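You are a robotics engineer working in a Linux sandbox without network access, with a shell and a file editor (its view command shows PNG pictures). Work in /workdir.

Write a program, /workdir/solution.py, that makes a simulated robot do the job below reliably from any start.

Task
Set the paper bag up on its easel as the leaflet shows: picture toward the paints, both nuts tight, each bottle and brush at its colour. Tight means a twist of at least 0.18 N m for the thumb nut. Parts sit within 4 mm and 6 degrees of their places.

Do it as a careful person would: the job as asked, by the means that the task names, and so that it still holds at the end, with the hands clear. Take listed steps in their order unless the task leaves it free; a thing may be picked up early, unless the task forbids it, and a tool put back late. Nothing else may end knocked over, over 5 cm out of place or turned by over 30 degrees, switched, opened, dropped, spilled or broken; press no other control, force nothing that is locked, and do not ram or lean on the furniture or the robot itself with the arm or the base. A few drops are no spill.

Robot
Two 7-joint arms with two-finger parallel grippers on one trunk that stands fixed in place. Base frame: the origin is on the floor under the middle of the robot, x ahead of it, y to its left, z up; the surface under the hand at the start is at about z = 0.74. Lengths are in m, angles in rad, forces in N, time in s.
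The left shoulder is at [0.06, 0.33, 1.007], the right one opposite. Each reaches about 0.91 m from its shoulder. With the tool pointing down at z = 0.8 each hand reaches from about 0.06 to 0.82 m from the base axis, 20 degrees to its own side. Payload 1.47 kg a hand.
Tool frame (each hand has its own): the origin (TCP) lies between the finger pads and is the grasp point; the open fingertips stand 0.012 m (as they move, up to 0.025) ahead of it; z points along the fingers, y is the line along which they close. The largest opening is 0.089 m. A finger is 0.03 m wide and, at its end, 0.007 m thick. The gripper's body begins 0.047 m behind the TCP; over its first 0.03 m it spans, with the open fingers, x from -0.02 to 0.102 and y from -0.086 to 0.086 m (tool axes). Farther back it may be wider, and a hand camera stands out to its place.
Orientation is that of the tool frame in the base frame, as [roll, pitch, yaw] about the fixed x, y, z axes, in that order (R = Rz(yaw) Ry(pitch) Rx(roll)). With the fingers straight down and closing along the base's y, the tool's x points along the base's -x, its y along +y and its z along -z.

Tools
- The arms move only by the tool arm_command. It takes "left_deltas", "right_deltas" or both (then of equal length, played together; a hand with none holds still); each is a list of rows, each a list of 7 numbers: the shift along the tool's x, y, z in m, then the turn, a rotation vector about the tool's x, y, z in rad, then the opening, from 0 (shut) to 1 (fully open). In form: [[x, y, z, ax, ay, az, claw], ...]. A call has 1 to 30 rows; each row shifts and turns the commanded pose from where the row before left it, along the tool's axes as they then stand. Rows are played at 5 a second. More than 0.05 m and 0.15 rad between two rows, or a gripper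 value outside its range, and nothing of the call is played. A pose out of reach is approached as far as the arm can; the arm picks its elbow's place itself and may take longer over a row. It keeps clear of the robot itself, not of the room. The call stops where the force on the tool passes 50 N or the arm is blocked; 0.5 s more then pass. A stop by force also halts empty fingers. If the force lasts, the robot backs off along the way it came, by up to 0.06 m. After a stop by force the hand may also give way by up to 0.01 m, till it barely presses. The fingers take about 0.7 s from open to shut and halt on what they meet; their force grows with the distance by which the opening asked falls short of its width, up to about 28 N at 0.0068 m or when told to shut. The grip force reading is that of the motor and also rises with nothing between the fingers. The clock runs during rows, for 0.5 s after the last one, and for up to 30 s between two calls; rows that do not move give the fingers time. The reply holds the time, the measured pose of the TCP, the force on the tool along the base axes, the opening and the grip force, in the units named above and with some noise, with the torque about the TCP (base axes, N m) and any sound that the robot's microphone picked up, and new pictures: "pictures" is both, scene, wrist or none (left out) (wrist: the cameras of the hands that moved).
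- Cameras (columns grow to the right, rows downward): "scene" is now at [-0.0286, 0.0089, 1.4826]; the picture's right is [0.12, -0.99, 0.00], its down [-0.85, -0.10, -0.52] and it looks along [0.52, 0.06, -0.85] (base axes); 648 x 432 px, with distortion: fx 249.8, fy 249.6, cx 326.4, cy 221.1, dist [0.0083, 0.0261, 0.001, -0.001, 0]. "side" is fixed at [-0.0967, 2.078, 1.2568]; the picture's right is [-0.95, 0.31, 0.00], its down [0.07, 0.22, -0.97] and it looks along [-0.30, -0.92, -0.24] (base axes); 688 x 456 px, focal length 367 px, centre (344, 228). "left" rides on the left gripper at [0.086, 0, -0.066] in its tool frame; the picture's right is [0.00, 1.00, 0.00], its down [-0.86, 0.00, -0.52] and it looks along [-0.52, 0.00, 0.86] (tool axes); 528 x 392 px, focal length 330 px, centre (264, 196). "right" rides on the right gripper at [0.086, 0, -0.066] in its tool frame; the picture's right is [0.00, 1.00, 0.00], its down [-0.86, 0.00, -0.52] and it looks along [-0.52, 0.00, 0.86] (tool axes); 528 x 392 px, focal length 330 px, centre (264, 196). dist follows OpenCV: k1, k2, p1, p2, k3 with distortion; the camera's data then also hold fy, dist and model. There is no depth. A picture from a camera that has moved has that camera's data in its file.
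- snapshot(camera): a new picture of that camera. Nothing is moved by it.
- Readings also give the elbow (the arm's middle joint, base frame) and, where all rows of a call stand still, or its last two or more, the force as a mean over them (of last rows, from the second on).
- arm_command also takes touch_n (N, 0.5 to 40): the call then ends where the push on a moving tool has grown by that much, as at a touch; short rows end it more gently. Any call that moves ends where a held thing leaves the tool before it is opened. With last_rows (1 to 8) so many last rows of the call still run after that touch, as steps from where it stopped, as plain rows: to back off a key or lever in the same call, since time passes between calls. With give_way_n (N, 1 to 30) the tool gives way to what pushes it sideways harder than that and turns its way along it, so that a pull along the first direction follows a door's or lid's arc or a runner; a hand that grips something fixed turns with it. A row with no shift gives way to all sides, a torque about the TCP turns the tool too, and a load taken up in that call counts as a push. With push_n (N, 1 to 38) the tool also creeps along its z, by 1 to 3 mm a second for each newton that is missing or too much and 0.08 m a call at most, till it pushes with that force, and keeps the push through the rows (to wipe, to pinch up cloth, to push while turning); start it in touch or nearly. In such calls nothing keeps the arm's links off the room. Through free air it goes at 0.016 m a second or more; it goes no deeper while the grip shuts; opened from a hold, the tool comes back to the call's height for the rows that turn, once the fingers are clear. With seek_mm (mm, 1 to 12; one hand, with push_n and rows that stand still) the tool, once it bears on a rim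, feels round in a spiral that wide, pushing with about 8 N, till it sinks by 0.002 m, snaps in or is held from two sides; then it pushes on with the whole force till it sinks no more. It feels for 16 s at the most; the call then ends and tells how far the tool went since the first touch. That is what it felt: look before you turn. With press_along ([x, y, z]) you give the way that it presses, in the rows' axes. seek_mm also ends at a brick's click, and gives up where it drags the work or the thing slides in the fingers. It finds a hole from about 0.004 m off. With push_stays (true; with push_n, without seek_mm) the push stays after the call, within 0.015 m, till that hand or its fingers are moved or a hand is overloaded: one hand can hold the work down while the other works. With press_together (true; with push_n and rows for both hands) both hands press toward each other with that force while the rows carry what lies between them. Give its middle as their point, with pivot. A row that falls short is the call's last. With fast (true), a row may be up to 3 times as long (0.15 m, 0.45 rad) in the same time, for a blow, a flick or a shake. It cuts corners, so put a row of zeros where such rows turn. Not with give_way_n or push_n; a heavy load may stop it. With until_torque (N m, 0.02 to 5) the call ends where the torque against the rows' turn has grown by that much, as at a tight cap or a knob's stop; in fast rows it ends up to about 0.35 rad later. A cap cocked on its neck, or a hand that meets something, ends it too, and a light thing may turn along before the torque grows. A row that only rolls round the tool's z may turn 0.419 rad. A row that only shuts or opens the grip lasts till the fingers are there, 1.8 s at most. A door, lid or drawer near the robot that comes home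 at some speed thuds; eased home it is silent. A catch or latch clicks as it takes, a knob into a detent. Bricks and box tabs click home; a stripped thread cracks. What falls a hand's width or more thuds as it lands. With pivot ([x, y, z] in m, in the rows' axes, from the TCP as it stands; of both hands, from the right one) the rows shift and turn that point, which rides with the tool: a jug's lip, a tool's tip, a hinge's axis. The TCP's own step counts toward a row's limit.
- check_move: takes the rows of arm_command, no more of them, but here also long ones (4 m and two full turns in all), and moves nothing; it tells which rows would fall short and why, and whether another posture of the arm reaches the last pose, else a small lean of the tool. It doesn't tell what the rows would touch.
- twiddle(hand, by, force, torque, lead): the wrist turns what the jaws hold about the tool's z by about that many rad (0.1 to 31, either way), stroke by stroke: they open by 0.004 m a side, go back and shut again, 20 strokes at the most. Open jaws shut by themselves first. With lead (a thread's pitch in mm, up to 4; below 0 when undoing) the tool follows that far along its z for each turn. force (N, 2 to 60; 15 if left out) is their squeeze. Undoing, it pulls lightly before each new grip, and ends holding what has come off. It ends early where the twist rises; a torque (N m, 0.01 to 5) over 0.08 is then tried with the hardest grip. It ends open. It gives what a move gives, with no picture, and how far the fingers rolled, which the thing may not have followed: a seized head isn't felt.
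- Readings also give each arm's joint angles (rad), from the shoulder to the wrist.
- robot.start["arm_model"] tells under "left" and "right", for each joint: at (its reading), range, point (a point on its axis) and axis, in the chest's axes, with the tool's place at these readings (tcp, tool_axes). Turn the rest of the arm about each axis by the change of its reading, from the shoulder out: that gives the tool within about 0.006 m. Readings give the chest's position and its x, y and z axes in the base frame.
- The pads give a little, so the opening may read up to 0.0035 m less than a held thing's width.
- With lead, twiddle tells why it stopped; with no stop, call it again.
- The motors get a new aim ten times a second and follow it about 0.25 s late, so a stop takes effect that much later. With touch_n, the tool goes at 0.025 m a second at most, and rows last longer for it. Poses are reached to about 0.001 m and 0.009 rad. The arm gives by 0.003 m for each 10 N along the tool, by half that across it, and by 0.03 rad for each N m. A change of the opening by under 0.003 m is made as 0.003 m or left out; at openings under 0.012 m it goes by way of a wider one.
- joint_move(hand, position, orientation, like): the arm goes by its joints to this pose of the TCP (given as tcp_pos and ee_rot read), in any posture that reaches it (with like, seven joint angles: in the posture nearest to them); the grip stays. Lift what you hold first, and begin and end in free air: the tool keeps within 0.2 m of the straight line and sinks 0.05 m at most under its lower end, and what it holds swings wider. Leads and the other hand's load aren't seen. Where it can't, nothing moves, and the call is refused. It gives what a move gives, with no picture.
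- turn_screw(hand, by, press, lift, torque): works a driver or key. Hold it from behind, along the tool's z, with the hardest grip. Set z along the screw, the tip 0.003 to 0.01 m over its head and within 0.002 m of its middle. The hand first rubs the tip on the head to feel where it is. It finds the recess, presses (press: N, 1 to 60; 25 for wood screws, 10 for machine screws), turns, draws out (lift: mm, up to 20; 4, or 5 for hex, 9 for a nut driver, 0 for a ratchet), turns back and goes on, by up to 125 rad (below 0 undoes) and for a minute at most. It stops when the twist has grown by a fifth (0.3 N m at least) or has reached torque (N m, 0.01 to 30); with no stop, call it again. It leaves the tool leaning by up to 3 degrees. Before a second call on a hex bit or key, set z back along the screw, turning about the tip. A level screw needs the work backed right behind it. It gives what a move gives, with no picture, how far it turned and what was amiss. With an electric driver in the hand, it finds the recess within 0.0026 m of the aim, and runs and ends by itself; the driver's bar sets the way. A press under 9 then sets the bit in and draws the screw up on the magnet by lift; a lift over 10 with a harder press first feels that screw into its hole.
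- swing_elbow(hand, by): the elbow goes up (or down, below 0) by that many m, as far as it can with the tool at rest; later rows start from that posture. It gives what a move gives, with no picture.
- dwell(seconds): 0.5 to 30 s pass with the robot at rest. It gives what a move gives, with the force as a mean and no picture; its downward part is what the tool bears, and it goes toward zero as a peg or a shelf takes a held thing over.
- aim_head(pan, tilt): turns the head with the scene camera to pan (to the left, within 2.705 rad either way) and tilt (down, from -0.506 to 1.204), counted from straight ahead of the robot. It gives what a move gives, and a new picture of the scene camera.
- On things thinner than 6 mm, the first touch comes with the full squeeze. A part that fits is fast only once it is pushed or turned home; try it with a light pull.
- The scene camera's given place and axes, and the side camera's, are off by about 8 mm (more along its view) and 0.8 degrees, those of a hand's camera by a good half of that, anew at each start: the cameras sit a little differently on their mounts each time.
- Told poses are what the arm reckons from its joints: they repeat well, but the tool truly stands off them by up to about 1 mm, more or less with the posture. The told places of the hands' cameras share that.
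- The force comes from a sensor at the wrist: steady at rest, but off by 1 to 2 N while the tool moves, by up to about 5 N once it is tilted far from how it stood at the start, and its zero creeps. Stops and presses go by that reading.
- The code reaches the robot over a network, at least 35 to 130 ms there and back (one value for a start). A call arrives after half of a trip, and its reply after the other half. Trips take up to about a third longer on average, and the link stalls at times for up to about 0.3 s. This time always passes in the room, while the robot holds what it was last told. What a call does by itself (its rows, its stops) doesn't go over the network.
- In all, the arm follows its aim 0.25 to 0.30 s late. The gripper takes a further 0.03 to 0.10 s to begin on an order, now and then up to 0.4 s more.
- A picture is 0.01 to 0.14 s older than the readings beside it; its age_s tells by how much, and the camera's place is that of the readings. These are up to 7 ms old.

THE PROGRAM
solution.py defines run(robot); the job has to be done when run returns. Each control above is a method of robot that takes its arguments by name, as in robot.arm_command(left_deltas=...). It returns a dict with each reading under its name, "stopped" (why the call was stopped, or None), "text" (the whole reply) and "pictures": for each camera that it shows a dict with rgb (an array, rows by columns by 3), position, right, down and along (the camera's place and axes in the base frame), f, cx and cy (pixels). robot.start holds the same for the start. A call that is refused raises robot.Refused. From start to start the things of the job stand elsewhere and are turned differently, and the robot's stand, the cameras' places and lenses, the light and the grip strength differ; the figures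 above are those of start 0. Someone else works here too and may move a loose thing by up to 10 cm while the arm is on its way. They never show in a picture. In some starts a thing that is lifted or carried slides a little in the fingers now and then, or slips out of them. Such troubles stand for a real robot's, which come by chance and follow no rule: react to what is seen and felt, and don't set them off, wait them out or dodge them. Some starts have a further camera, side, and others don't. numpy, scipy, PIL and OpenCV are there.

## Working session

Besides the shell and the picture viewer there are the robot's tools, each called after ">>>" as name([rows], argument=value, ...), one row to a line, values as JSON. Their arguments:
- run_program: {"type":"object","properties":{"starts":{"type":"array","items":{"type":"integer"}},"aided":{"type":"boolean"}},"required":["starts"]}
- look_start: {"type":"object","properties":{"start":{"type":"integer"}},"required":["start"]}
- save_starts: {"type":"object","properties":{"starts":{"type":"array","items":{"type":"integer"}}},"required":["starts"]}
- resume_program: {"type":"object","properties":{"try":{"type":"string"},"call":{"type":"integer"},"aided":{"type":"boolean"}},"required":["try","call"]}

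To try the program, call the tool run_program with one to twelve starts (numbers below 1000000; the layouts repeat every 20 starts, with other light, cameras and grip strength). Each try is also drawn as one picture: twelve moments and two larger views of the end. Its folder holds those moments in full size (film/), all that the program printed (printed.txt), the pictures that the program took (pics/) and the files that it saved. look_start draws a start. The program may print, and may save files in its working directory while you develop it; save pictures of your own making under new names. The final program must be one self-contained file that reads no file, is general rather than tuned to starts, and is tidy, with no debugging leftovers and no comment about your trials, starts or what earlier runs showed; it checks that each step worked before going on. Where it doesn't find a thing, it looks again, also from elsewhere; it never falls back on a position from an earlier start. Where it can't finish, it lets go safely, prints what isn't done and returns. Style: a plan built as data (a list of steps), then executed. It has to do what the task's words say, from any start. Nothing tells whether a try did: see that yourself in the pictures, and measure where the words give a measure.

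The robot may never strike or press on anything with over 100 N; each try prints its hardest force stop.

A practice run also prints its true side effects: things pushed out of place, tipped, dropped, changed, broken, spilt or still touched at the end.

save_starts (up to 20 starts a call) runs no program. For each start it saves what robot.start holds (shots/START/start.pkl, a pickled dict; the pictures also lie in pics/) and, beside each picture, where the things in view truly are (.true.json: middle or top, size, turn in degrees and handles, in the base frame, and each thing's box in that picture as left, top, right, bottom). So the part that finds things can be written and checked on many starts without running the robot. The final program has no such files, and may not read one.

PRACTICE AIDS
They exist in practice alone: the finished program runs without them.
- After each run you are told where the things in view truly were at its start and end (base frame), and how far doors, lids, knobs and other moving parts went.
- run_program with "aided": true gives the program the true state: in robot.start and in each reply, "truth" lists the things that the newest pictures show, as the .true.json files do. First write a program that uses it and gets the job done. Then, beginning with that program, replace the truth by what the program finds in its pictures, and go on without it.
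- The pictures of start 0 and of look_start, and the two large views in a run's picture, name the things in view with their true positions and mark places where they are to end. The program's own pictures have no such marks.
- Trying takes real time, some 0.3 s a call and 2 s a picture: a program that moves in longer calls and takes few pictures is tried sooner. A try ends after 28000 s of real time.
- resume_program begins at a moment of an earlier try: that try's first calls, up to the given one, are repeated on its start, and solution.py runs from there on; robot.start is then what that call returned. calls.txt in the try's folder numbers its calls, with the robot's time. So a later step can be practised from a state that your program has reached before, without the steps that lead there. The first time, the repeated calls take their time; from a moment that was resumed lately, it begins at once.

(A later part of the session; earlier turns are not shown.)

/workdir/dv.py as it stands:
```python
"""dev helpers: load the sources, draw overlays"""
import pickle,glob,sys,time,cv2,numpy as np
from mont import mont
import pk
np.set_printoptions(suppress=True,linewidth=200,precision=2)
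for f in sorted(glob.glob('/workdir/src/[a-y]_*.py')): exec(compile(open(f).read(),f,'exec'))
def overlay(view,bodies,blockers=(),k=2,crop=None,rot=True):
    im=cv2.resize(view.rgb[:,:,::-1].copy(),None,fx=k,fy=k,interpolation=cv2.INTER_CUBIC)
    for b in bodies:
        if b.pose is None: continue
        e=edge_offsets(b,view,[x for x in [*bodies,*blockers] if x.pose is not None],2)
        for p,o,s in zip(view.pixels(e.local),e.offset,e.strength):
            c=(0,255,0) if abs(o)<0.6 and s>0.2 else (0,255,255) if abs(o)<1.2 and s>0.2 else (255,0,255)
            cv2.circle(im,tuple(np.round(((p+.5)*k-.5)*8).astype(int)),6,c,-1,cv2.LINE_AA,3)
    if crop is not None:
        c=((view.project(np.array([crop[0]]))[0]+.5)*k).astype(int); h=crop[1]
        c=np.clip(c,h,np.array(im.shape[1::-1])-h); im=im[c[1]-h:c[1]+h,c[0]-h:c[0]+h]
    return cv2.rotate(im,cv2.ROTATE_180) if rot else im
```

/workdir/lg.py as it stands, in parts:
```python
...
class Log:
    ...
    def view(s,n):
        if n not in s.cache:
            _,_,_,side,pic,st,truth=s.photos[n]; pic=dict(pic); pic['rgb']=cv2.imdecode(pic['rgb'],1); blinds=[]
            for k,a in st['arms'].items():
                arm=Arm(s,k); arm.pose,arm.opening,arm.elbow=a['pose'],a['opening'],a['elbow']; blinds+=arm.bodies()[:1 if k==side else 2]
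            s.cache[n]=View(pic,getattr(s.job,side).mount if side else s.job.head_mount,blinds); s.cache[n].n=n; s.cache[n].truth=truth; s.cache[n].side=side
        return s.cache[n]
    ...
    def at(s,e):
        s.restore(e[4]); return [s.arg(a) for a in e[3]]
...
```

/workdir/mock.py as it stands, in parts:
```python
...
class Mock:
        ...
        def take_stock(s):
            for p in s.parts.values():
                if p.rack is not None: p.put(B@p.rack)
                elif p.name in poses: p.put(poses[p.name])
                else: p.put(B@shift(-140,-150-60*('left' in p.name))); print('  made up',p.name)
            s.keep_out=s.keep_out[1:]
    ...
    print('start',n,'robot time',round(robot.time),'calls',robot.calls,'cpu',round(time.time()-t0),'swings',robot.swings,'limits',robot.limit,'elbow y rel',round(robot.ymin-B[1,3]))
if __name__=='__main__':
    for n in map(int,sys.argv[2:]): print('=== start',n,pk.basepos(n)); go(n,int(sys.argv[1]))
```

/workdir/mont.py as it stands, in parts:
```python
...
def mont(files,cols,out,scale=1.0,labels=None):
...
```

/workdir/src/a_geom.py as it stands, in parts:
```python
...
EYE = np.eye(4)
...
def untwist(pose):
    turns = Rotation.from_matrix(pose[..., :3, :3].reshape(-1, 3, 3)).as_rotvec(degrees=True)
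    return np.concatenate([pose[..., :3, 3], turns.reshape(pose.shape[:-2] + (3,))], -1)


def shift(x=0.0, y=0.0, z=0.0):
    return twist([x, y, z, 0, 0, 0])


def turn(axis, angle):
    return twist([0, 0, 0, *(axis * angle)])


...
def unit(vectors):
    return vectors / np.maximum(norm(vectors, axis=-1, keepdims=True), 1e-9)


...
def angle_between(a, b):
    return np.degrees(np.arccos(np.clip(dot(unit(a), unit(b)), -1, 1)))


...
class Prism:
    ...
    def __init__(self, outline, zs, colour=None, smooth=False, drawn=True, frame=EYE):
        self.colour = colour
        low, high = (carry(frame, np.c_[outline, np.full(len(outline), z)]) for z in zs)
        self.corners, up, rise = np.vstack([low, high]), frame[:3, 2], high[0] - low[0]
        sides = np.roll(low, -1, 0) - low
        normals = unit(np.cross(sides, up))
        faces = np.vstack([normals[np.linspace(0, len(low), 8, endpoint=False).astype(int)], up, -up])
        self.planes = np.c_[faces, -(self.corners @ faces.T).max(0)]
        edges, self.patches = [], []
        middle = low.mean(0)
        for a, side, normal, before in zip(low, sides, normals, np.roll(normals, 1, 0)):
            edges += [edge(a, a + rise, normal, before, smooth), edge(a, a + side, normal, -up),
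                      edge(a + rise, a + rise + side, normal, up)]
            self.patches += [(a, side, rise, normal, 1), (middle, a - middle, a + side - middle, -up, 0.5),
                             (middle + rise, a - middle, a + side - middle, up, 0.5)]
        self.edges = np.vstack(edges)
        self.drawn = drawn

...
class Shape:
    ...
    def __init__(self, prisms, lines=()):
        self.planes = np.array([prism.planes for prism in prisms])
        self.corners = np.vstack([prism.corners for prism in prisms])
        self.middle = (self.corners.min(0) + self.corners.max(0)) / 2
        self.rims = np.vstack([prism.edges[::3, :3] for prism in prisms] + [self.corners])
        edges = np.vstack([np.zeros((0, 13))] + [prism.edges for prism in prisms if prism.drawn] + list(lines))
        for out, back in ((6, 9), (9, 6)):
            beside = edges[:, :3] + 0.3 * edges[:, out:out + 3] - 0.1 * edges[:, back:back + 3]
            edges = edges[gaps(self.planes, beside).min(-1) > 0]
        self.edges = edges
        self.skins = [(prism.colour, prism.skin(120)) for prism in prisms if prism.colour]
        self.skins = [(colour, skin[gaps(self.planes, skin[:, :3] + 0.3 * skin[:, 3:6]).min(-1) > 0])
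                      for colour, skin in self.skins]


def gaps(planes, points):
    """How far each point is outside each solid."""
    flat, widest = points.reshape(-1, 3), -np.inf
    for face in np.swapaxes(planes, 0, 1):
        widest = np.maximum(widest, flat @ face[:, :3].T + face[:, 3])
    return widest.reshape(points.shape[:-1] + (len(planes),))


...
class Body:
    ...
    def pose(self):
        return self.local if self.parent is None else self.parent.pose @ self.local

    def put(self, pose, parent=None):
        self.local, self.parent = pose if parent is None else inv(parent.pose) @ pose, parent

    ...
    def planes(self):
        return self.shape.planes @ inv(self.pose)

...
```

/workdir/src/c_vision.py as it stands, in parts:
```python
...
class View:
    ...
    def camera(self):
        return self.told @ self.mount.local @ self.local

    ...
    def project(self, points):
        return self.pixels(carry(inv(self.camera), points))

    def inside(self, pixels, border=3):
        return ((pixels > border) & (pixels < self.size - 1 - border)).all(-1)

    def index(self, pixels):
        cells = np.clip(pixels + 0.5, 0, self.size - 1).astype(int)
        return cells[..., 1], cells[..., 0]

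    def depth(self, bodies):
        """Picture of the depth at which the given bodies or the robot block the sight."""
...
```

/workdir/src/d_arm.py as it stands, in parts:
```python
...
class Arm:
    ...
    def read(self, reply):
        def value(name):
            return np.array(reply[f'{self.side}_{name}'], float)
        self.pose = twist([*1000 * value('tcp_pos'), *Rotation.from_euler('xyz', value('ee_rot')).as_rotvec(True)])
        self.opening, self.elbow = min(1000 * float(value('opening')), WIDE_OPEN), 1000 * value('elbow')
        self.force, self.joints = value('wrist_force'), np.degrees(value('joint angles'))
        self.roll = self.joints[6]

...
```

>>> run_program(starts=[0,1,3,7,8,10,16,17,18], aided=true)

```text
start 0: the program ran to its end; ended at 61 s after 50 calls; force stops 0; side effects: none; picture: runs/011_start0/film.png
truly, at the start (base frame, m): grooved upright middle [0.393, 0.371, 0.859], turned -90.0 degrees; grooved upright middle [0.393, 0.281, 0.859], turned -90.0 degrees; half painted gift bag middle [0.5, 0.326, 0.86], turned -90.0 degrees; slotted bar middle [0.303, 0.326, 0.754], turned -90.0 degrees; barn red craft bottle middle [0.373, -0.326, 0.799], turned -84.0 degrees; pine craft bottle middle [0.381, -0.129, 0.799], turned -117.0 degrees; black mop brush middle [0.498, -0.269, 0.828], turned -90.0 degrees; blue mop brush middle [0.498, -0.189, 0.828], turned -90.0 degrees; thumb nut middle [0.318, -0.212, 0.756], turned -132.0 degrees; thumb nut middle [0.229, -0.265, 0.753], turned 98.0 degrees; easel base middle [0.428, 0.046, 0.764], turned -90.0 degrees; easel work board middle [0.408, 0.046, 0.755], turned -90.0 degrees
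truly, at the end (base frame, m): grooved upright middle [0.393, 0.371, 0.859], turned -90.0 degrees; grooved upright middle [0.393, 0.281, 0.859], turned -90.0 degrees; half painted gift bag middle [0.5, 0.326, 0.86], turned -90.0 degrees; slotted bar middle [0.303, 0.326, 0.754], turned -90.0 degrees; barn red craft bottle middle [0.373, -0.326, 0.799], turned -84.0 degrees; pine craft bottle middle [0.381, -0.129, 0.799], turned -117.0 degrees; black mop brush middle [0.498, -0.269, 0.828], turned -90.0 degrees; blue mop brush middle [0.498, -0.189, 0.828], turned -90.0 degrees; thumb nut middle [0.318, -0.212, 0.756], turned -132.0 degrees; thumb nut middle [0.229, -0.265, 0.753], turned 98.0 degrees; easel base middle [0.428, 0.046, 0.764], turned -90.0 degrees; easel work board middle [0.408, 0.046, 0.755], turned -90.0 degrees
The easel is set up.

start 1: the program ran to its end; ended at 71 s after 50 calls; force stops 0; side effects: none; picture: runs/011_start1/film.png
truly, at the start (base frame, m): grooved upright middle [0.543, 0.221, 0.859], turned -90.0 degrees; grooved upright middle [0.543, 0.131, 0.859], turned -90.0 degrees; half painted gift bag middle [0.65, 0.176, 0.86], turned -90.0 degrees; slotted bar middle [0.429, 0.198, 0.754], turned -79.0 degrees; barn red craft bottle middle [0.566, -0.45, 0.799], turned -127.0 degrees; pine craft bottle middle [0.587, -0.285, 0.799], turned 143.0 degrees; black mop brush middle [0.648, -0.419, 0.828], turned -90.0 degrees; blue mop brush middle [0.648, -0.339, 0.828], turned -90.0 degrees; thumb nut middle [0.52, -0.282, 0.756], turned -106.0 degrees; thumb nut middle [0.455, -0.44, 0.756], turned 165.0 degrees; easel work board middle [0.558, -0.104, 0.755], turned -90.0 degrees; easel base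 middle [0.578, -0.104, 0.764], turned -90.0 degrees
truly, at the end (base frame, m): grooved upright middle [0.543, 0.221, 0.859], turned -90.0 degrees; grooved upright middle [0.543, 0.131, 0.859], turned -90.0 degrees; half painted gift bag middle [0.65, 0.176, 0.86], turned -90.0 degrees; slotted bar middle [0.429, 0.198, 0.754], turned -79.0 degrees; barn red craft bottle middle [0.566, -0.45, 0.799], turned -127.0 degrees; pine craft bottle middle [0.587, -0.285, 0.799], turned 143.0 degrees; black mop brush middle [0.648, -0.419, 0.828], turned -90.0 degrees; blue mop brush middle [0.648, -0.339, 0.828], turned -90.0 degrees; thumb nut middle [0.52, -0.282, 0.756], turned -106.0 degrees; thumb nut middle [0.455, -0.44, 0.756], turned 165.0 degrees; easel base middle [0.578, -0.104, 0.764], turned -90.0 degrees; easel work board middle [0.558, -0.104, 0.755], turned -90.0 degrees; bag easel leaflet middle [0.857, -0.325, 0.873], turned -87.0 degrees
The easel is set up.

start 3: the program ran to its end; ended at 73 s after 53 calls; force stops 0; side effects: none; picture: runs/011_start3/film.png
truly, at the start (base frame, m): grooved upright middle [0.493, 0.371, 0.859], turned -90.0 degrees; grooved upright middle [0.493, 0.281, 0.859], turned -90.0 degrees; half painted gift bag middle [0.6, 0.326, 0.86], turned -90.0 degrees; slotted bar middle [0.648, 0.346, 0.754], turned 91.0 degrees; barn red craft bottle middle [0.457, -0.239, 0.799], turned -141.0 degrees; pine craft bottle middle [0.462, -0.176, 0.799], turned -66.0 degrees; black mop brush middle [0.598, -0.269, 0.828], turned -90.0 degrees; blue mop brush middle [0.598, -0.189, 0.828], turned -90.0 degrees; thumb nut middle [0.336, -0.216, 0.752], turned -159.0 degrees; thumb nut middle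 [0.378, -0.322, 0.756], turned -4.0 degrees; painted t-shirt middle [0.677, 0.623, 0.772], its own corners (two of the hem, then the upper outer ends) [[0.672, 0.702, 0.741], [0.681, 0.63, 0.741], [0.579, 0.574, 0.741], [0.754, 0.678, 0.741]], the middle of its top edge [0.655, 0.539, 0.745], 20% lying open; easel base middle [0.528, 0.046, 0.764], turned -90.0 degrees; easel work board middle [0.508, 0.046, 0.755], turned -90.0 degrees
truly, at the end (base frame, m): grooved upright middle [0.493, 0.371, 0.859], turned -90.0 degrees; grooved upright middle [0.493, 0.281, 0.859], turned -90.0 degrees; half painted gift bag middle [0.6, 0.326, 0.86], turned -90.0 degrees; slotted bar middle [0.648, 0.346, 0.754], turned 91.0 degrees; barn red craft bottle middle [0.457, -0.239, 0.799], turned -141.0 degrees; pine craft bottle middle [0.462, -0.176, 0.799], turned -66.0 degrees; black mop brush middle [0.598, -0.269, 0.828], turned -90.0 degrees; blue mop brush middle [0.598, -0.189, 0.828], turned -90.0 degrees; thumb nut middle [0.336, -0.216, 0.752], turned -159.0 degrees; thumb nut middle [0.378, -0.322, 0.756], turned -4.0 degrees; easel base middle [0.528, 0.046, 0.764], turned -90.0 degrees; easel work board middle [0.508, 0.046, 0.755], turned -90.0 degrees
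The easel is set up.

start 7: the program ran to its end; ended at 68 s after 50 calls; force stops 0; side effects: none; picture: runs/011_start7/film.png
truly, at the start (base frame, m): grooved upright middle [0.643, 0.271, 0.859], turned -90.0 degrees; grooved upright middle [0.643, 0.181, 0.859], turned -90.0 degrees; half painted gift bag middle [0.75, 0.226, 0.86], turned -90.0 degrees; slotted bar middle [0.586, 0.245, 0.754], turned 95.0 degrees; barn red craft bottle middle [0.69, -0.374, 0.799], turned 104.0 degrees; pine craft bottle middle [0.683, -0.244, 0.799], turned 110.0 degrees; black mop brush middle [0.748, -0.369, 0.828], turned -90.0 degrees; blue mop brush middle [0.748, -0.289, 0.828], turned -90.0 degrees; thumb nut middle [0.56, -0.248, 0.756], turned 152.0 degrees; thumb nut middle [0.573, -0.373, 0.756], turned 127.0 degrees; easel base middle [0.678, -0.054, 0.764], turned -90.0 degrees; easel work board middle [0.658, -0.054, 0.755], turned -90.0 degrees
truly, at the end (base frame, m): grooved upright middle [0.643, 0.271, 0.859], turned -90.0 degrees; grooved upright middle [0.643, 0.181, 0.859], turned -90.0 degrees; half painted gift bag middle [0.75, 0.226, 0.86], turned -90.0 degrees; slotted bar middle [0.586, 0.245, 0.754], turned 95.0 degrees; barn red craft bottle middle [0.69, -0.374, 0.799], turned 104.0 degrees; pine craft bottle middle [0.683, -0.244, 0.799], turned 110.0 degrees; black mop brush middle [0.748, -0.369, 0.828], turned -90.0 degrees; blue mop brush middle [0.748, -0.289, 0.828], turned -90.0 degrees; thumb nut middle [0.56, -0.248, 0.756], turned 152.0 degrees; thumb nut middle [0.573, -0.373, 0.756], turned 127.0 degrees; easel base middle [0.678, -0.054, 0.764], turned -90.0 degrees; easel work board middle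 [0.658, -0.054, 0.755], turned -90.0 degrees
The easel is set up.

start 8: the program ran to its end; ended at 66 s after 50 calls; force stops 0; side effects: none; picture: runs/011_start8/film.png
truly, at the start (base frame, m): grooved upright middle [0.593, 0.271, 0.859], turned -90.0 degrees; grooved upright middle [0.593, 0.181, 0.859], turned -90.0 degrees; half painted gift bag middle [0.7, 0.226, 0.86], turned -90.0 degrees; slotted bar middle [0.478, 0.03, 0.754], turned -88.0 degrees; barn red craft bottle middle [0.531, -0.375, 0.799], turned -116.0 degrees; pine craft bottle middle [0.6, -0.248, 0.799], turned 108.0 degrees; black mop brush middle [0.698, -0.369, 0.828], turned -90.0 degrees; blue mop brush middle [0.698, -0.289, 0.828], turned -90.0 degrees; thumb nut middle [0.436, -0.288, 0.752], turned 86.0 degrees; thumb nut middle [0.472, -0.441, 0.756], turned 141.0 degrees; easel base middle [0.628, -0.054, 0.764], turned -90.0 degrees; easel work board middle [0.608, -0.054, 0.755], turned -90.0 degrees
truly, at the end (base frame, m): grooved upright middle [0.593, 0.271, 0.859], turned -90.0 degrees; grooved upright middle [0.593, 0.181, 0.859], turned -90.0 degrees; half painted gift bag middle [0.7, 0.226, 0.86], turned -90.0 degrees; slotted bar middle [0.478, 0.03, 0.754], turned -88.0 degrees; barn red craft bottle middle [0.531, -0.375, 0.799], turned -116.0 degrees; pine craft bottle middle [0.6, -0.248, 0.799], turned 108.0 degrees; black mop brush middle [0.698, -0.369, 0.828], turned -90.0 degrees; blue mop brush middle [0.698, -0.289, 0.828], turned -90.0 degrees; thumb nut middle [0.436, -0.288, 0.752], turned 86.0 degrees; thumb nut middle [0.472, -0.441, 0.756], turned 141.0 degrees; easel base middle [0.628, -0.054, 0.764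], turned -90.0 degrees; easel work board middle [0.608, -0.054, 0.755], turned -90.0 degrees
The easel is set up.

start 10: the program ran to its end; ended at 66 s after 51 calls; force stops 0; side effects: none; picture: runs/011_start10/film.png
truly, at the start (base frame, m): grooved upright middle [0.493, 0.371, 0.859], turned -90.0 degrees; grooved upright middle [0.493, 0.281, 0.859], turned -90.0 degrees; half painted gift bag middle [0.6, 0.326, 0.86], turned -90.0 degrees; slotted bar middle [0.391, 0.299, 0.754], turned -115.0 degrees; barn red craft bottle middle [0.428, -0.318, 0.799], turned 40.0 degrees; pine craft bottle middle [0.489, -0.155, 0.799], turned -170.0 degrees; black mop brush middle [0.598, -0.269, 0.828], turned -90.0 degrees; blue mop brush middle [0.598, -0.189, 0.828], turned -90.0 degrees; thumb nut middle [0.334, -0.274, 0.753], turned -65.0 degrees; thumb nut middle [0.351, -0.329, 0.756], turned -16.0 degrees; easel work board middle [0.508, 0.046, 0.755], turned -90.0 degrees; easel base middle [0.528, 0.046, 0.764], turned -90.0 degrees
truly, at the end (base frame, m): grooved upright middle [0.493, 0.371, 0.859], turned -90.0 degrees; grooved upright middle [0.493, 0.281, 0.859], turned -90.0 degrees; half painted gift bag middle [0.6, 0.326, 0.86], turned -90.0 degrees; slotted bar middle [0.391, 0.299, 0.754], turned -115.0 degrees; barn red craft bottle middle [0.428, -0.318, 0.799], turned 40.0 degrees; pine craft bottle middle [0.489, -0.155, 0.799], turned -170.0 degrees; black mop brush middle [0.598, -0.269, 0.828], turned -90.0 degrees; blue mop brush middle [0.598, -0.189, 0.828], turned -90.0 degrees; thumb nut middle [0.334, -0.274, 0.753], turned -65.0 degrees; thumb nut middle [0.351, -0.329, 0.756], turned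 -16.0 degrees; easel base middle [0.528, 0.046, 0.764], turned -90.0 degrees; easel work board middle [0.508, 0.046, 0.755], turned -90.0 degrees
The easel is set up.

start 16: the program ran to its end; ended at 68 s after 53 calls; force stops 0; side effects: none; picture: runs/011_start16/film.png
truly, at the start (base frame, m): grooved upright middle [0.493, 0.321, 0.859], turned -90.0 degrees; grooved upright middle [0.493, 0.231, 0.859], turned -90.0 degrees; half painted gift bag middle [0.6, 0.276, 0.86], turned -90.0 degrees; slotted bar middle [0.403, 0.276, 0.754], turned -90.0 degrees; barn red craft bottle middle [0.484, -0.267, 0.799], turned 159.0 degrees; pine craft bottle middle [0.475, -0.197, 0.799], turned 61.0 degrees; black mop brush middle [0.598, -0.319, 0.828], turned -90.0 degrees; blue mop brush middle [0.598, -0.239, 0.828], turned -90.0 degrees; thumb nut middle [0.421, -0.203, 0.756], turned -143.0 degrees; thumb nut middle [0.336, -0.361, 0.752], turned -105.0 degrees; easel work board middle [0.508, -0.004, 0.755], turned -90.0 degrees; easel base middle [0.528, -0.004, 0.764], turned -90.0 degrees; bag easel leaflet middle [0.787, -0.151, 0.873], turned -90.0 degrees
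truly, at the end (base frame, m): grooved upright middle [0.493, 0.321, 0.859], turned -90.0 degrees; grooved upright middle [0.493, 0.231, 0.859], turned -90.0 degrees; half painted gift bag middle [0.6, 0.276, 0.86], turned -90.0 degrees; slotted bar middle [0.403, 0.276, 0.754], turned -90.0 degrees; barn red craft bottle middle [0.484, -0.267, 0.799], turned 159.0 degrees; pine craft bottle middle [0.475, -0.197, 0.799], turned 61.0 degrees; black mop brush middle [0.598, -0.319, 0.828], turned -90.0 degrees; blue mop brush middle [0.598, -0.239, 0.828], turned -90.0 degrees; thumb nut middle [0.421, -0.203, 0.756], turned -143.0 degrees; thumb nut middle [0.336, -0.361, 0.752], turned -105.0 degrees; easel base middle [0.528, -0.004, 0.764], turned -90.0 degrees; easel work board middle [0.508, -0.004, 0.755], turned -90.0 degrees; bag easel leaflet middle [0.787, -0.151, 0.873], turned -90.0 degrees
The easel is set up.

start 17: the program ran to its end; ended at 65 s after 51 calls; force stops 0; side effects: none; picture: runs/011_start17/film.png
truly, at the start (base frame, m): grooved upright middle [0.443, 0.371, 0.859], turned -90.0 degrees; grooved upright middle [0.443, 0.281, 0.859], turned -90.0 degrees; half painted gift bag middle [0.55, 0.326, 0.86], turned -90.0 degrees; slotted bar middle [0.341, 0.312, 0.754], turned -48.0 degrees; barn red craft bottle middle [0.397, -0.284, 0.799], turned 116.0 degrees; pine craft bottle middle [0.428, -0.196, 0.799], turned -22.0 degrees; black mop brush middle [0.548, -0.269, 0.828], turned -90.0 degrees; blue mop brush middle [0.548, -0.189, 0.828], turned -90.0 degrees; thumb nut middle [0.298, -0.095, 0.756], turned 13.0 degrees; thumb nut middle [0.282, -0.232, 0.753], turned 91.0 degrees; easel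 base middle [0.478, 0.046, 0.764], turned -90.0 degrees; easel work board middle [0.458, 0.046, 0.755], turned -90.0 degrees
truly, at the end (base frame, m): grooved upright middle [0.443, 0.371, 0.859], turned -90.0 degrees; grooved upright middle [0.443, 0.281, 0.859], turned -90.0 degrees; half painted gift bag middle [0.55, 0.326, 0.86], turned -90.0 degrees; slotted bar middle [0.341, 0.312, 0.754], turned -48.0 degrees; barn red craft bottle middle [0.397, -0.284, 0.799], turned 116.0 degrees; pine craft bottle middle [0.428, -0.196, 0.799], turned -22.0 degrees; black mop brush middle [0.548, -0.269, 0.828], turned -90.0 degrees; blue mop brush middle [0.548, -0.189, 0.828], turned -90.0 degrees; thumb nut middle [0.298, -0.095, 0.756], turned 13.0 degrees; thumb nut middle [0.282, -0.232, 0.753], turned 91.0 degrees; easel base middle [0.478, 0.046, 0.764], turned -90.0 degrees; easel work board middle [0.458, 0.046, 0.755], turned -90.0 degrees
The easel is set up.

start 18: the program ran to its end; ended at 64 s after 49 calls; force stops 0; side effects: none; picture: runs/011_start18/film.png
truly, at the start (base frame, m): grooved upright middle [0.543, 0.421, 0.859], turned -90.0 degrees; grooved upright middle [0.543, 0.331, 0.859], turned -90.0 degrees; half painted gift bag middle [0.65, 0.376, 0.86], turned -90.0 degrees; slotted bar middle [0.453, 0.376, 0.754], turned -90.0 degrees; barn red craft bottle middle [0.604, -0.378, 0.756], turned 0.0 degrees; pine craft bottle middle [0.515, -0.138, 0.799], turned 25.0 degrees; black mop brush middle [0.648, -0.219, 0.828], turned -90.0 degrees; blue mop brush middle [0.648, -0.139, 0.828], turned -90.0 degrees; thumb nut middle [0.4, -0.198, 0.756], turned 72.0 degrees; thumb nut middle [0.488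, -0.284, 0.756], turned 6.0 degrees; easel base middle [0.578, 0.096, 0.764], turned -90.0 degrees; easel work board middle [0.558, 0.096, 0.755], turned -90.0 degrees
truly, at the end (base frame, m): grooved upright middle [0.543, 0.421, 0.859], turned -90.0 degrees; grooved upright middle [0.543, 0.331, 0.859], turned -90.0 degrees; half painted gift bag middle [0.65, 0.376, 0.86], turned -90.0 degrees; slotted bar middle [0.453, 0.376, 0.754], turned -90.0 degrees; barn red craft bottle middle [0.604, -0.378, 0.756], turned 0.0 degrees; pine craft bottle middle [0.515, -0.138, 0.799], turned 25.0 degrees; black mop brush middle [0.648, -0.219, 0.828], turned -90.0 degrees; blue mop brush middle [0.648, -0.139, 0.828], turned -90.0 degrees; thumb nut middle [0.4, -0.198, 0.756], turned 72.0 degrees; thumb nut middle [0.488, -0.284, 0.756], turned 6.0 degrees; easel base middle [0.578, 0.096, 0.764], turned -90.0 degrees; easel work board middle [0.558, 0.096, 0.755], turned -90.0 degrees
The easel is set up.
```

```bash
cd /workdir; cat runs/011_start0/dbg.txt | cut -c1-200; for s in 1 3 7 8 10 16 17 18; do echo == $s; grep -v "search\|find_easel" runs/011_start$s/dbg.txt | cut -c1-150|grep -v "take_stock\|end;"; done
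```

```text
[   0.0 #1]  find_easel -> [431.5  55.5 749.    0.    0.    0. ] cpu 0.9
[  28.0 #22]   swing_elbow
[  28.0 #22]      TEXT left hand out of reach, approached as far as the arm can: row 1
[  30.4 #25]  survey -> base [428.69  46.28 751.09   0.     0.    -0.26] mount [ 0.46 -4.56  4.05  0.71  0.12  0.04] cpu 2.7
[  34.1 #28]   swing_elbow
[  34.1 #28]      TEXT right hand out of reach, approached as far as the arm can: row 1
[  58.3 #47]   swing_elbow
[  58.3 #47]      TEXT right hand out of reach, approached as far as the arm can: row 1
[  60.7 #50]  survey -> base [428.57  46.57 750.95   0.     0.    -0.23] mount [  1.39  -0.66 -13.38   0.65  -0.04   0.03] cpu 1.9
[  60.7 #50]   search -> right upright  [-36.1 233.    4.2  -0.3   0.1   1.5] err [ 0.5 -0.8  2.2] true tilt 0 yaw -90.0 cpu 0.9
[  60.7 #50]   search -> left upright  [-36.  323.2   4.   -0.2  -0.1   0.5] err [ 0.6 -0.7  1.9] true tilt 0 yaw -90.0 cpu 0.6
[  60.7 #50]   search -> bag  [ 70.  278.3   4.3  -0.1   0.6  -0.1] err [ 0.7 -1.2  2.3] true tilt 1 yaw -90.0 cpu 0.7
[  60.7 #50]   search -> black brush  [  71.4 -315.3    4.1    0.1    0.5    3.9] err [ 1.3 -0.1  2.1] true tilt 0 yaw -90.0 cpu 0.8
[  60.7 #50]   search -> blue brush  [  71.2 -235.3    4.2    0.     0.4   -1.2] err [ 1.4 -0.1  2.2] true tilt 0 yaw -90.0 cpu 0.6
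[  60.7 #50]   search -> bar  [-125.7  278.7   -0.7    0.     0.     0. ] err [ 0.9 -0.2  1.3] true tilt 0 yaw -90.0 cpu 13.6
[  60.7 #50]   search -> left nut  [-108.7 -258.2   -0.2    0.     0.     0.2] err [0.8 0.8 1.8] true tilt 0 yaw -132.0 cpu 2.7
[  60.7 #50]   search -> right nut  [-191.5 -310.9    2.2  123.3    8.2 -123.4] err [-0.1  0.5  0.2] true tilt 90 yaw 98.0 cpu 2.3
[  60.7 #50]   search -> red bottle  [ -53.9 -372.7   -0.8    0.     0.     0.2] err [0.2 0.1 1.2] true tilt 0 yaw -84.0 cpu 6.0
[  60.7 #50]   search -> green bottle  [ -46.4 -174.1    4.1    2.7    1.2 -132. ] err [-0.9  0.2  6. ] true tilt 0 yaw -117.0 cpu 7.0
[  60.7 #50]  take_stock -> [ 0.33 -0.14  0.13  0.   -0.    0.18] cpu 39.0
[  60.7 #50]  end; cpu 45
== 1
[   3.0 #2]   swing_elbow
[   3.0 #2]      TEXT right hand out of reach, approached as far as the arm can: row 1
[  31.4 #25]  survey -> base [ 577.83 -103.64  749.25    0.      0.     -0.08] mount [ 3.06  0.27  1.13 -0.27  0.23 -0.13] cpu 2.6
[  67.8 #47]   swing_elbow
[  67.8 #47]      TEXT right hand out of reach, approached as far as the arm can: row 1
[  70.4 #50]  survey -> base [ 577.7  -103.77  749.34    0.      0.     -0.06] mount [ 4.1  -0.75 12.87 -0.17 -0.09 -0.33] cpu 1.8
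== 3
[   2.9 #2]   swing_elbow
[   2.9 #2]      TEXT right hand out of reach, approached as far as the arm can: row 1
[  39.6 #26]  survey -> base [527.38  46.08 749.53   0.     0.    -0.21] mount [ 3.59 -0.58  1.41  0.89 -0.07 -0.28] cpu 2.7
[  41.0 #27]   swing_elbow
[  41.0 #27]      TEXT left hand out of reach, approached as far as the arm can: row 1
[  62.2 #45]   swing_elbow
[  62.2 #45]      TEXT right hand out of reach, approached as far as the arm can: row 1
[  68.9 #49]   swing_elbow
[  68.9 #49]      TEXT right hand out of reach, approached as far as the arm can: row 1
[  70.1 #50]   swing_elbow
[  70.1 #50]      TEXT right hand out of reach, approached as far as the arm can: row 1
[  72.6 #53]  survey -> base [527.96  46.   749.45   0.     0.    -0.2 ] mount [ -1.84   2.18 -11.9    0.22  -0.19   0.34] cpu 1.9
== 7
[   3.0 #2]   swing_elbow
[   3.0 #2]      TEXT right hand out of reach, approached as far as the arm can: row 1
[  23.3 #17]   swing_elbow
[  23.3 #17]      TEXT left hand out of reach, approached as far as the arm can: row 1
[  34.1 #26]  survey -> base [677.78 -53.94 748.96   0.     0.     0.03] mount [4.45 1.08 0.86 0.15 0.17 0.22] cpu 2.7
[  38.5 #29]   swing_elbow
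[  38.5 #29]      TEXT right hand out of reach, approached as far as the arm can: row 1
[  67.3 #50]  survey -> base [677.91 -54.04 748.87   0.     0.     0.02] mount [ 3.17 -1.6  -7.87 -0.08 -0.17 -0.27] cpu 1.8
== 8
[   3.0 #2]   swing_elbow
[   3.0 #2]      TEXT right hand out of reach, approached as far as the arm can: row 1
[  23.1 #17]   swing_elbow
[  23.1 #17]      TEXT left hand out of reach, approached as far as the arm can: row 1
[  33.9 #26]  survey -> base [628.11 -53.99 749.02   0.     0.     0.12] mount [ 2.48 -4.72 -1.51  0.16  0.08  0.35] cpu 2.6
[  39.0 #29]   swing_elbow
[  39.0 #29]      TEXT right hand out of reach, approached as far as the arm can: row 1
[  65.5 #50]  survey -> base [628.25 -54.25 748.9    0.     0.     0.1 ] mount [ 5.4   5.91 -0.73 -0.22 -0.25 -0.04] cpu 1.8
== 10
[   2.8 #2]   swing_elbow
[   2.8 #2]      TEXT right hand out of reach, approached as far as the arm can: row 1
[  31.2 #23]   swing_elbow
[  31.2 #23]      TEXT left hand out of reach, approached as far as the arm can: row 1
[  33.7 #26]  survey -> base [527.8   47.08 747.53   0.     0.     0.17] mount [ 0.89 -1.64 -4.97  0.14 -0.31 -0.52] cpu 2.6
[  35.2 #27]   swing_elbow
[  35.2 #27]      TEXT left hand out of reach, approached as far as the arm can: row 1
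[  40.0 #30]   swing_elbow
[  40.0 #30]      TEXT right hand out of reach, approached as far as the arm can: row 1
[  66.3 #51]  survey -> base [528.18  46.92 747.52   0.     0.     0.17] mount [ 2.07  1.41 -1.57 -0.04  0.19 -0.19] cpu 1.8
== 16
[   2.9 #2]   swing_elbow
[   2.9 #2]      TEXT right hand out of reach, approached as far as the arm can: row 1
[  18.5 #14]   swing_elbow
[  18.5 #14]      TEXT left hand out of reach, approached as far as the arm can: row 1
[  26.0 #21]   swing_elbow
[  26.0 #21]      TEXT left hand out of reach, approached as far as the arm can: row 1
[  32.9 #25]   swing_elbow
[  32.9 #25]      TEXT left hand out of reach, approached as far as the arm can: row 1
[  35.4 #28]  survey -> base [528.13  -4.3  748.13   0.     0.     0.04] mount [ 2.36 -0.39 -5.59  0.04 -0.01 -0.06] cpu 2.7
[  36.9 #29]   swing_elbow
[  36.9 #29]      TEXT left hand out of reach, approached as far as the arm can: row 1
[  41.5 #32]   swing_elbow
[  41.5 #32]      TEXT right hand out of reach, approached as far as the arm can: row 1
[  67.9 #53]  survey -> base [527.87  -3.3  748.21   0.     0.     0.06] mount [-0.21  3.26  5.05  0.11  0.06 -0.03] cpu 1.9
== 17
[  28.9 #22]   swing_elbow
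[  28.9 #22]      TEXT left hand out of reach, approached as far as the arm can: row 1
[  31.4 #25]  survey -> base [479.05  45.81 749.21   0.     0.     0.19] mount [-3.3   4.33  3.11 -0.   -0.44  0.38] cpu 2.6
[  32.7 #26]   swing_elbow
[  32.7 #26]      TEXT left hand out of reach, approached as far as the arm can: row 1
[  60.6 #47]   swing_elbow
[  60.6 #47]      TEXT right hand out of reach, approached as far as the arm can: row 1
[  61.9 #48]   swing_elbow
[  61.9 #48]      TEXT right hand out of reach, approached as far as the arm can: row 1
[  64.5 #51]  survey -> base [478.08  46.18 749.25   0.     0.     0.18] mount [ 4.15  4.69  6.75  0.1   0.51 -0.19] cpu 1.9
== 18
[   3.5 #2]   swing_elbow
[   3.5 #2]      TEXT right hand out of reach, approached as far as the arm can: row 1
[  23.4 #17]   swing_elbow
[  23.4 #17]      TEXT left hand out of reach, approached as far as the arm can: row 1
[  34.2 #26]  survey -> base [578.15  96.65 749.6    0.     0.     0.06] mount [ 1.23 -6.49  0.47  0.09 -0.11 -0.51] cpu 2.8
[  63.8 #49]  survey -> base [578.09  96.28 749.54   0.     0.     0.06] mount [ 1.09 -3.38  2.23 -0.14  0.13  0.15] cpu 1.8
```

```bash
cd /workdir; cat > t8.py <<'E'
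"""offline take_stock on logged surveys"""
from lg import *
def truthof(L):
    th={}
    for e in L.photos.values():
        for t in e[6] or []: th[(t['name'],tuple(t['centre']))]=t
    return list(th.values())
W={'upright':'upright','bag':'gift bag','bar':'slotted','nut':'thumb nut','red bottle':'red craft','green bottle':'pine craft','black brush':'black mop','blue brush':'blue mop'}
def err(p,truth):
    if p.local is None: return f'{p.name} MISSING'
    key=[w for k,w in W.items() if p.name.endswith(k)][0]; t=min([t for t in truth if key in t['name']],key=lambda t:norm(np.array(t['centre'])*1000-p.middle))
    e=p.middle-np.array(t['centre'])*1000; dt=angle_between(p.pose[:3,2],Z)-min(t['tilt'],180-t['tilt'])
    return f"{p.name} {e.round(1)} tilt {t['tilt']}{dt:+.0f}" if norm(e)>1.6 or abs(dt)>2.5 else ''
def stock(run):
    L=Log(run); e=L.vis[0]; part,views=L.at(e); j=L.job; j.views={'all':views}; j.find=lambda *a:None; j.board.put(j.base.pose)
    t=time.process_time(); j.take_stock(); truth=truthof(L)
    print(run,f'{time.process_time()-t:.0f}s',untwist(inv(j.base.pose)@j.board.pose)[[0,1,5]],[x for x in (err(p,truth) for p in j.parts.values()) if x],flush=True); return L,j,views
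if __name__=='__main__':
    for r in sys.argv[1:]: stock(r)
E
export OMP_NUM_THREADS=1; (python t8.py 011_start{0,1,3,7,8} > /tmp/a.txt 2>&1 &); python t8.py 011_start{10,16,17,18}; sleep 15; cat /tmp/a.txt
```

```text
011_start10 40s [-0.29  0.4  -0.07] ['bag [-0.6  1.1 -1.1] tilt 1-0', 'left nut [ 1.  -0.1 -2.3] tilt 0+0', 'right nut [ 1.  -0.1 -2.3] tilt 0+0', 'red bottle [1.3 0.1 8.3] tilt 0+0', 'black brush [ 1.6  0.8 -1.5] tilt 0+1', 'blue brush [ 0.9  0.9 -1.7] tilt 0+1']
011_start16 40s [ 0.07 -0.49 -0.03] ['green bottle [-0.1  1.   1.3] tilt 0+0']
011_start17 38s [ 0.33  0.14 -0.18] []
011_start18 35s [ 0.13  0.13 -0.02] ['red bottle [ 1.1 -5.2 -1.5] tilt 90+2']
011_start0 40s [ 0.33 -0.12  0.17] ['right upright [ 0.5 -0.8  2.2] tilt 0+0', 'left upright [ 0.7 -0.7  1.9] tilt 0+0', 'bag [ 0.8 -1.1  2. ] tilt 1-0', 'bar [ 0.9 -0.2  1.3] tilt 0+0', 'left nut [0.8 0.8 1.8] tilt 0+0', 'green bottle [0.1 1.5 4.6] tilt 0+0', 'black brush [ 1.3 -0.1  2. ] tilt 0+1', 'blue brush [ 1.6 -0.2  2.1] tilt 0+0']
011_start1 41s [-0.04  0.06  0.04] ['green bottle [-0.4  0.5  2.1] tilt 0+0']
011_start3 37s [-0.07 -0.13  0.21] []
011_start7 36s [-0.2  -0.01  0.02] []
```

```bash
cd /workdir; cat > t9.py <<'E'
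from t8 import *
ims=[];nm=[]
for run in ('011_start17','011_start7','011_start18'):
    L=Log(run); e=L.vis[0]; part,views=L.at(e); j=L.job; truth=truthof(L)
    for name,key in(('red bottle','red craft'),('green bottle','pine craft')):
        t=[t for t in truth if key in t['name']][0]; p=j.parts[name]; p.put(shift(*np.array(t['centre'])*1000)@(turn(Z,-90)@turn(Y,90) if t['tilt']>45 else EYE)@shift(z=-50))
        good=[v for v in views if v.inside(v.project(p.middle),45)[0] and v.depth([])[v.index(v.project(p.middle))][0]>900]
        good.sort(key=lambda v:norm(v.camera[:3,3]-p.middle)/max(0.3,np.sin(np.radians(angle_between(v.camera[:3,3]-p.middle,p.pose[:3,2])))))
        for v in good[:2]: ims.append(overlay(v,[p],k=3,crop=(p.middle,170))); nm.append(f'{run[9:]} {v.n}')
mont(ims,4,'v/a.png',1,nm)
E
python t9.py
```

```text
(no output)
```

View /workdir/v/a.png

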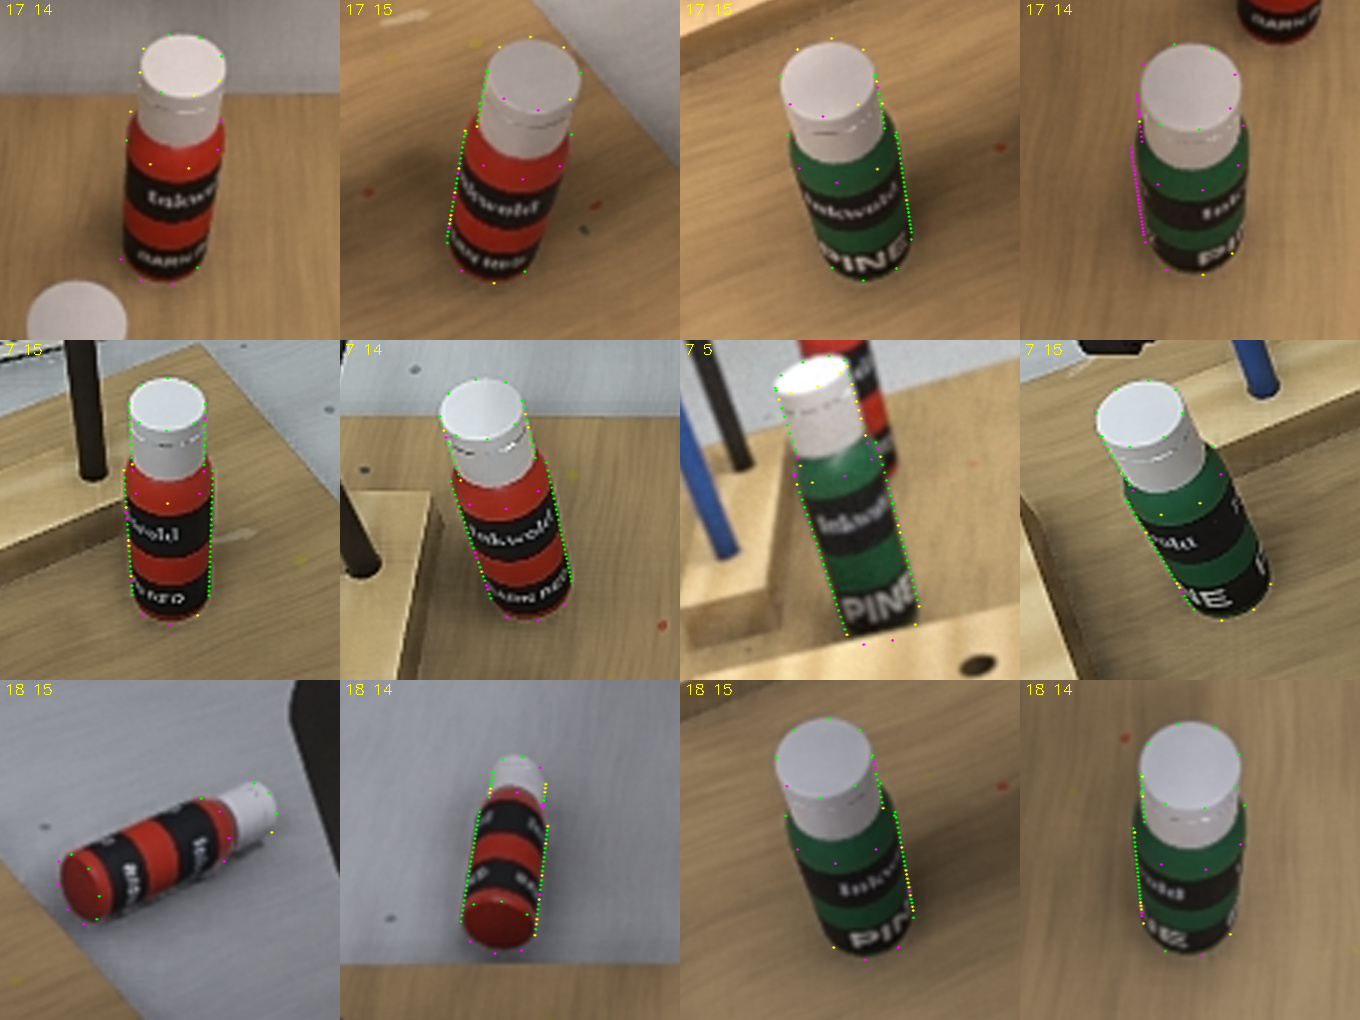

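```bash
cd /workdir; python - <<'E'
p='src/a_geom.py'; s=open(p).read()
s=s.replace("""        self.planes = np.c_[faces, -(self.corners @ faces.T).max(0)]
""","""        self.planes = np.c_[faces, -(self.corners @ faces.T).max(0)]
        self.planes[:8, 3] *= 0.965 if smooth else 1
""")
old=s[s.index("        edges = np.vstack([np.zeros((0, 13))]"):s.index("def gaps(")]
new='''        self.edges, self.skins = np.vstack([np.zeros((0, 13)), *lines]), []
        for k, prism in enumerate(prisms):
            others, edges = np.delete(self.planes, k, 0), prism.edges
            for out, back in ((6, 9), (9, 6)):
                beside = edges[:, :3] + 0.3 * edges[:, out:out + 3] - 0.1 * edges[:, back:back + 3]
                edges = edges[(gaps(others, beside) > 0).all(-1)]
            if prism.drawn:
                self.edges = np.vstack([self.edges, edges])
            if prism.colour:
                skin = prism.skin(120 // len(prisms) + 30)
                self.skins.append((prism.colour, skin[(gaps(others, skin[:, :3] + 0.3 * skin[:, 3:6]) > 0).all(-1)]))


'''
s=s.replace(old,new)
open(p,'w').write(s)
E
cat > t10.py <<'E'
from t8 import *
ims=[];nm=[]
for run,ns in (('011_start7',(15,14,5,12)),('011_start17',(14,15)),('011_start8',(14,15,5)),('011_start1',(14,15))):
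    L=Log(run); e=L.vis[0]; part,views=L.at(e); j=L.job; truth=truthof(L)
    for name,key in(('red bottle','red craft'),('green bottle','pine craft')):
      for n in ns:
        v=L.view(n); t=[t for t in truth if key in t['name']][0]; c=np.array(t['centre'])*1000; c[2]=j.base.pose[2,3]
        if not v.inside(v.project([c,c+100*Z]),10).all(): continue
        d=unit((v.camera[:3,3]-c)*[1,1,0]); s=np.cross(Z,d)
        zs=np.arange(105,-5,-.2); us=np.arange(-20,20,.2); U,Zs=np.meshgrid(us,zs); r=np.where(Zs>78,12.6,15.8)
        P=c+U[...,None]*s+np.sqrt(np.maximum(r*r-U*U,0))[...,None]*d+Zs[...,None]*Z
        im=cv2.remap(v.rgb[:,:,::-1].copy(),v.project(P.reshape(-1,3)).reshape(*U.shape,2).astype(np.float32),None,cv2.INTER_CUBIC)
        for z in range(0,101,10): y=int((105-z)*5); cv2.line(im,(0,y),(25,y),(0,255,255),1); cv2.line(im,(95,y),(105,y),(0,255,255),1)
        for u in(-16,16): cv2.line(im,(100+u*5,380),(100+u*5,400),(255,255,0),1)
        for u in(-12.75,12.75): cv2.line(im,(int(100+u*5),50),(int(100+u*5),70),(255,255,0),1)
        ims.append(im); nm.append(f'{run[9:]} {n} {angle_between(v.camera[:3,3]-c-50*Z,Z):.0f}')
mont(ims[:16],8,'v/a.png',1,nm)
E
python t10.py
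```

```text
(no output)
```

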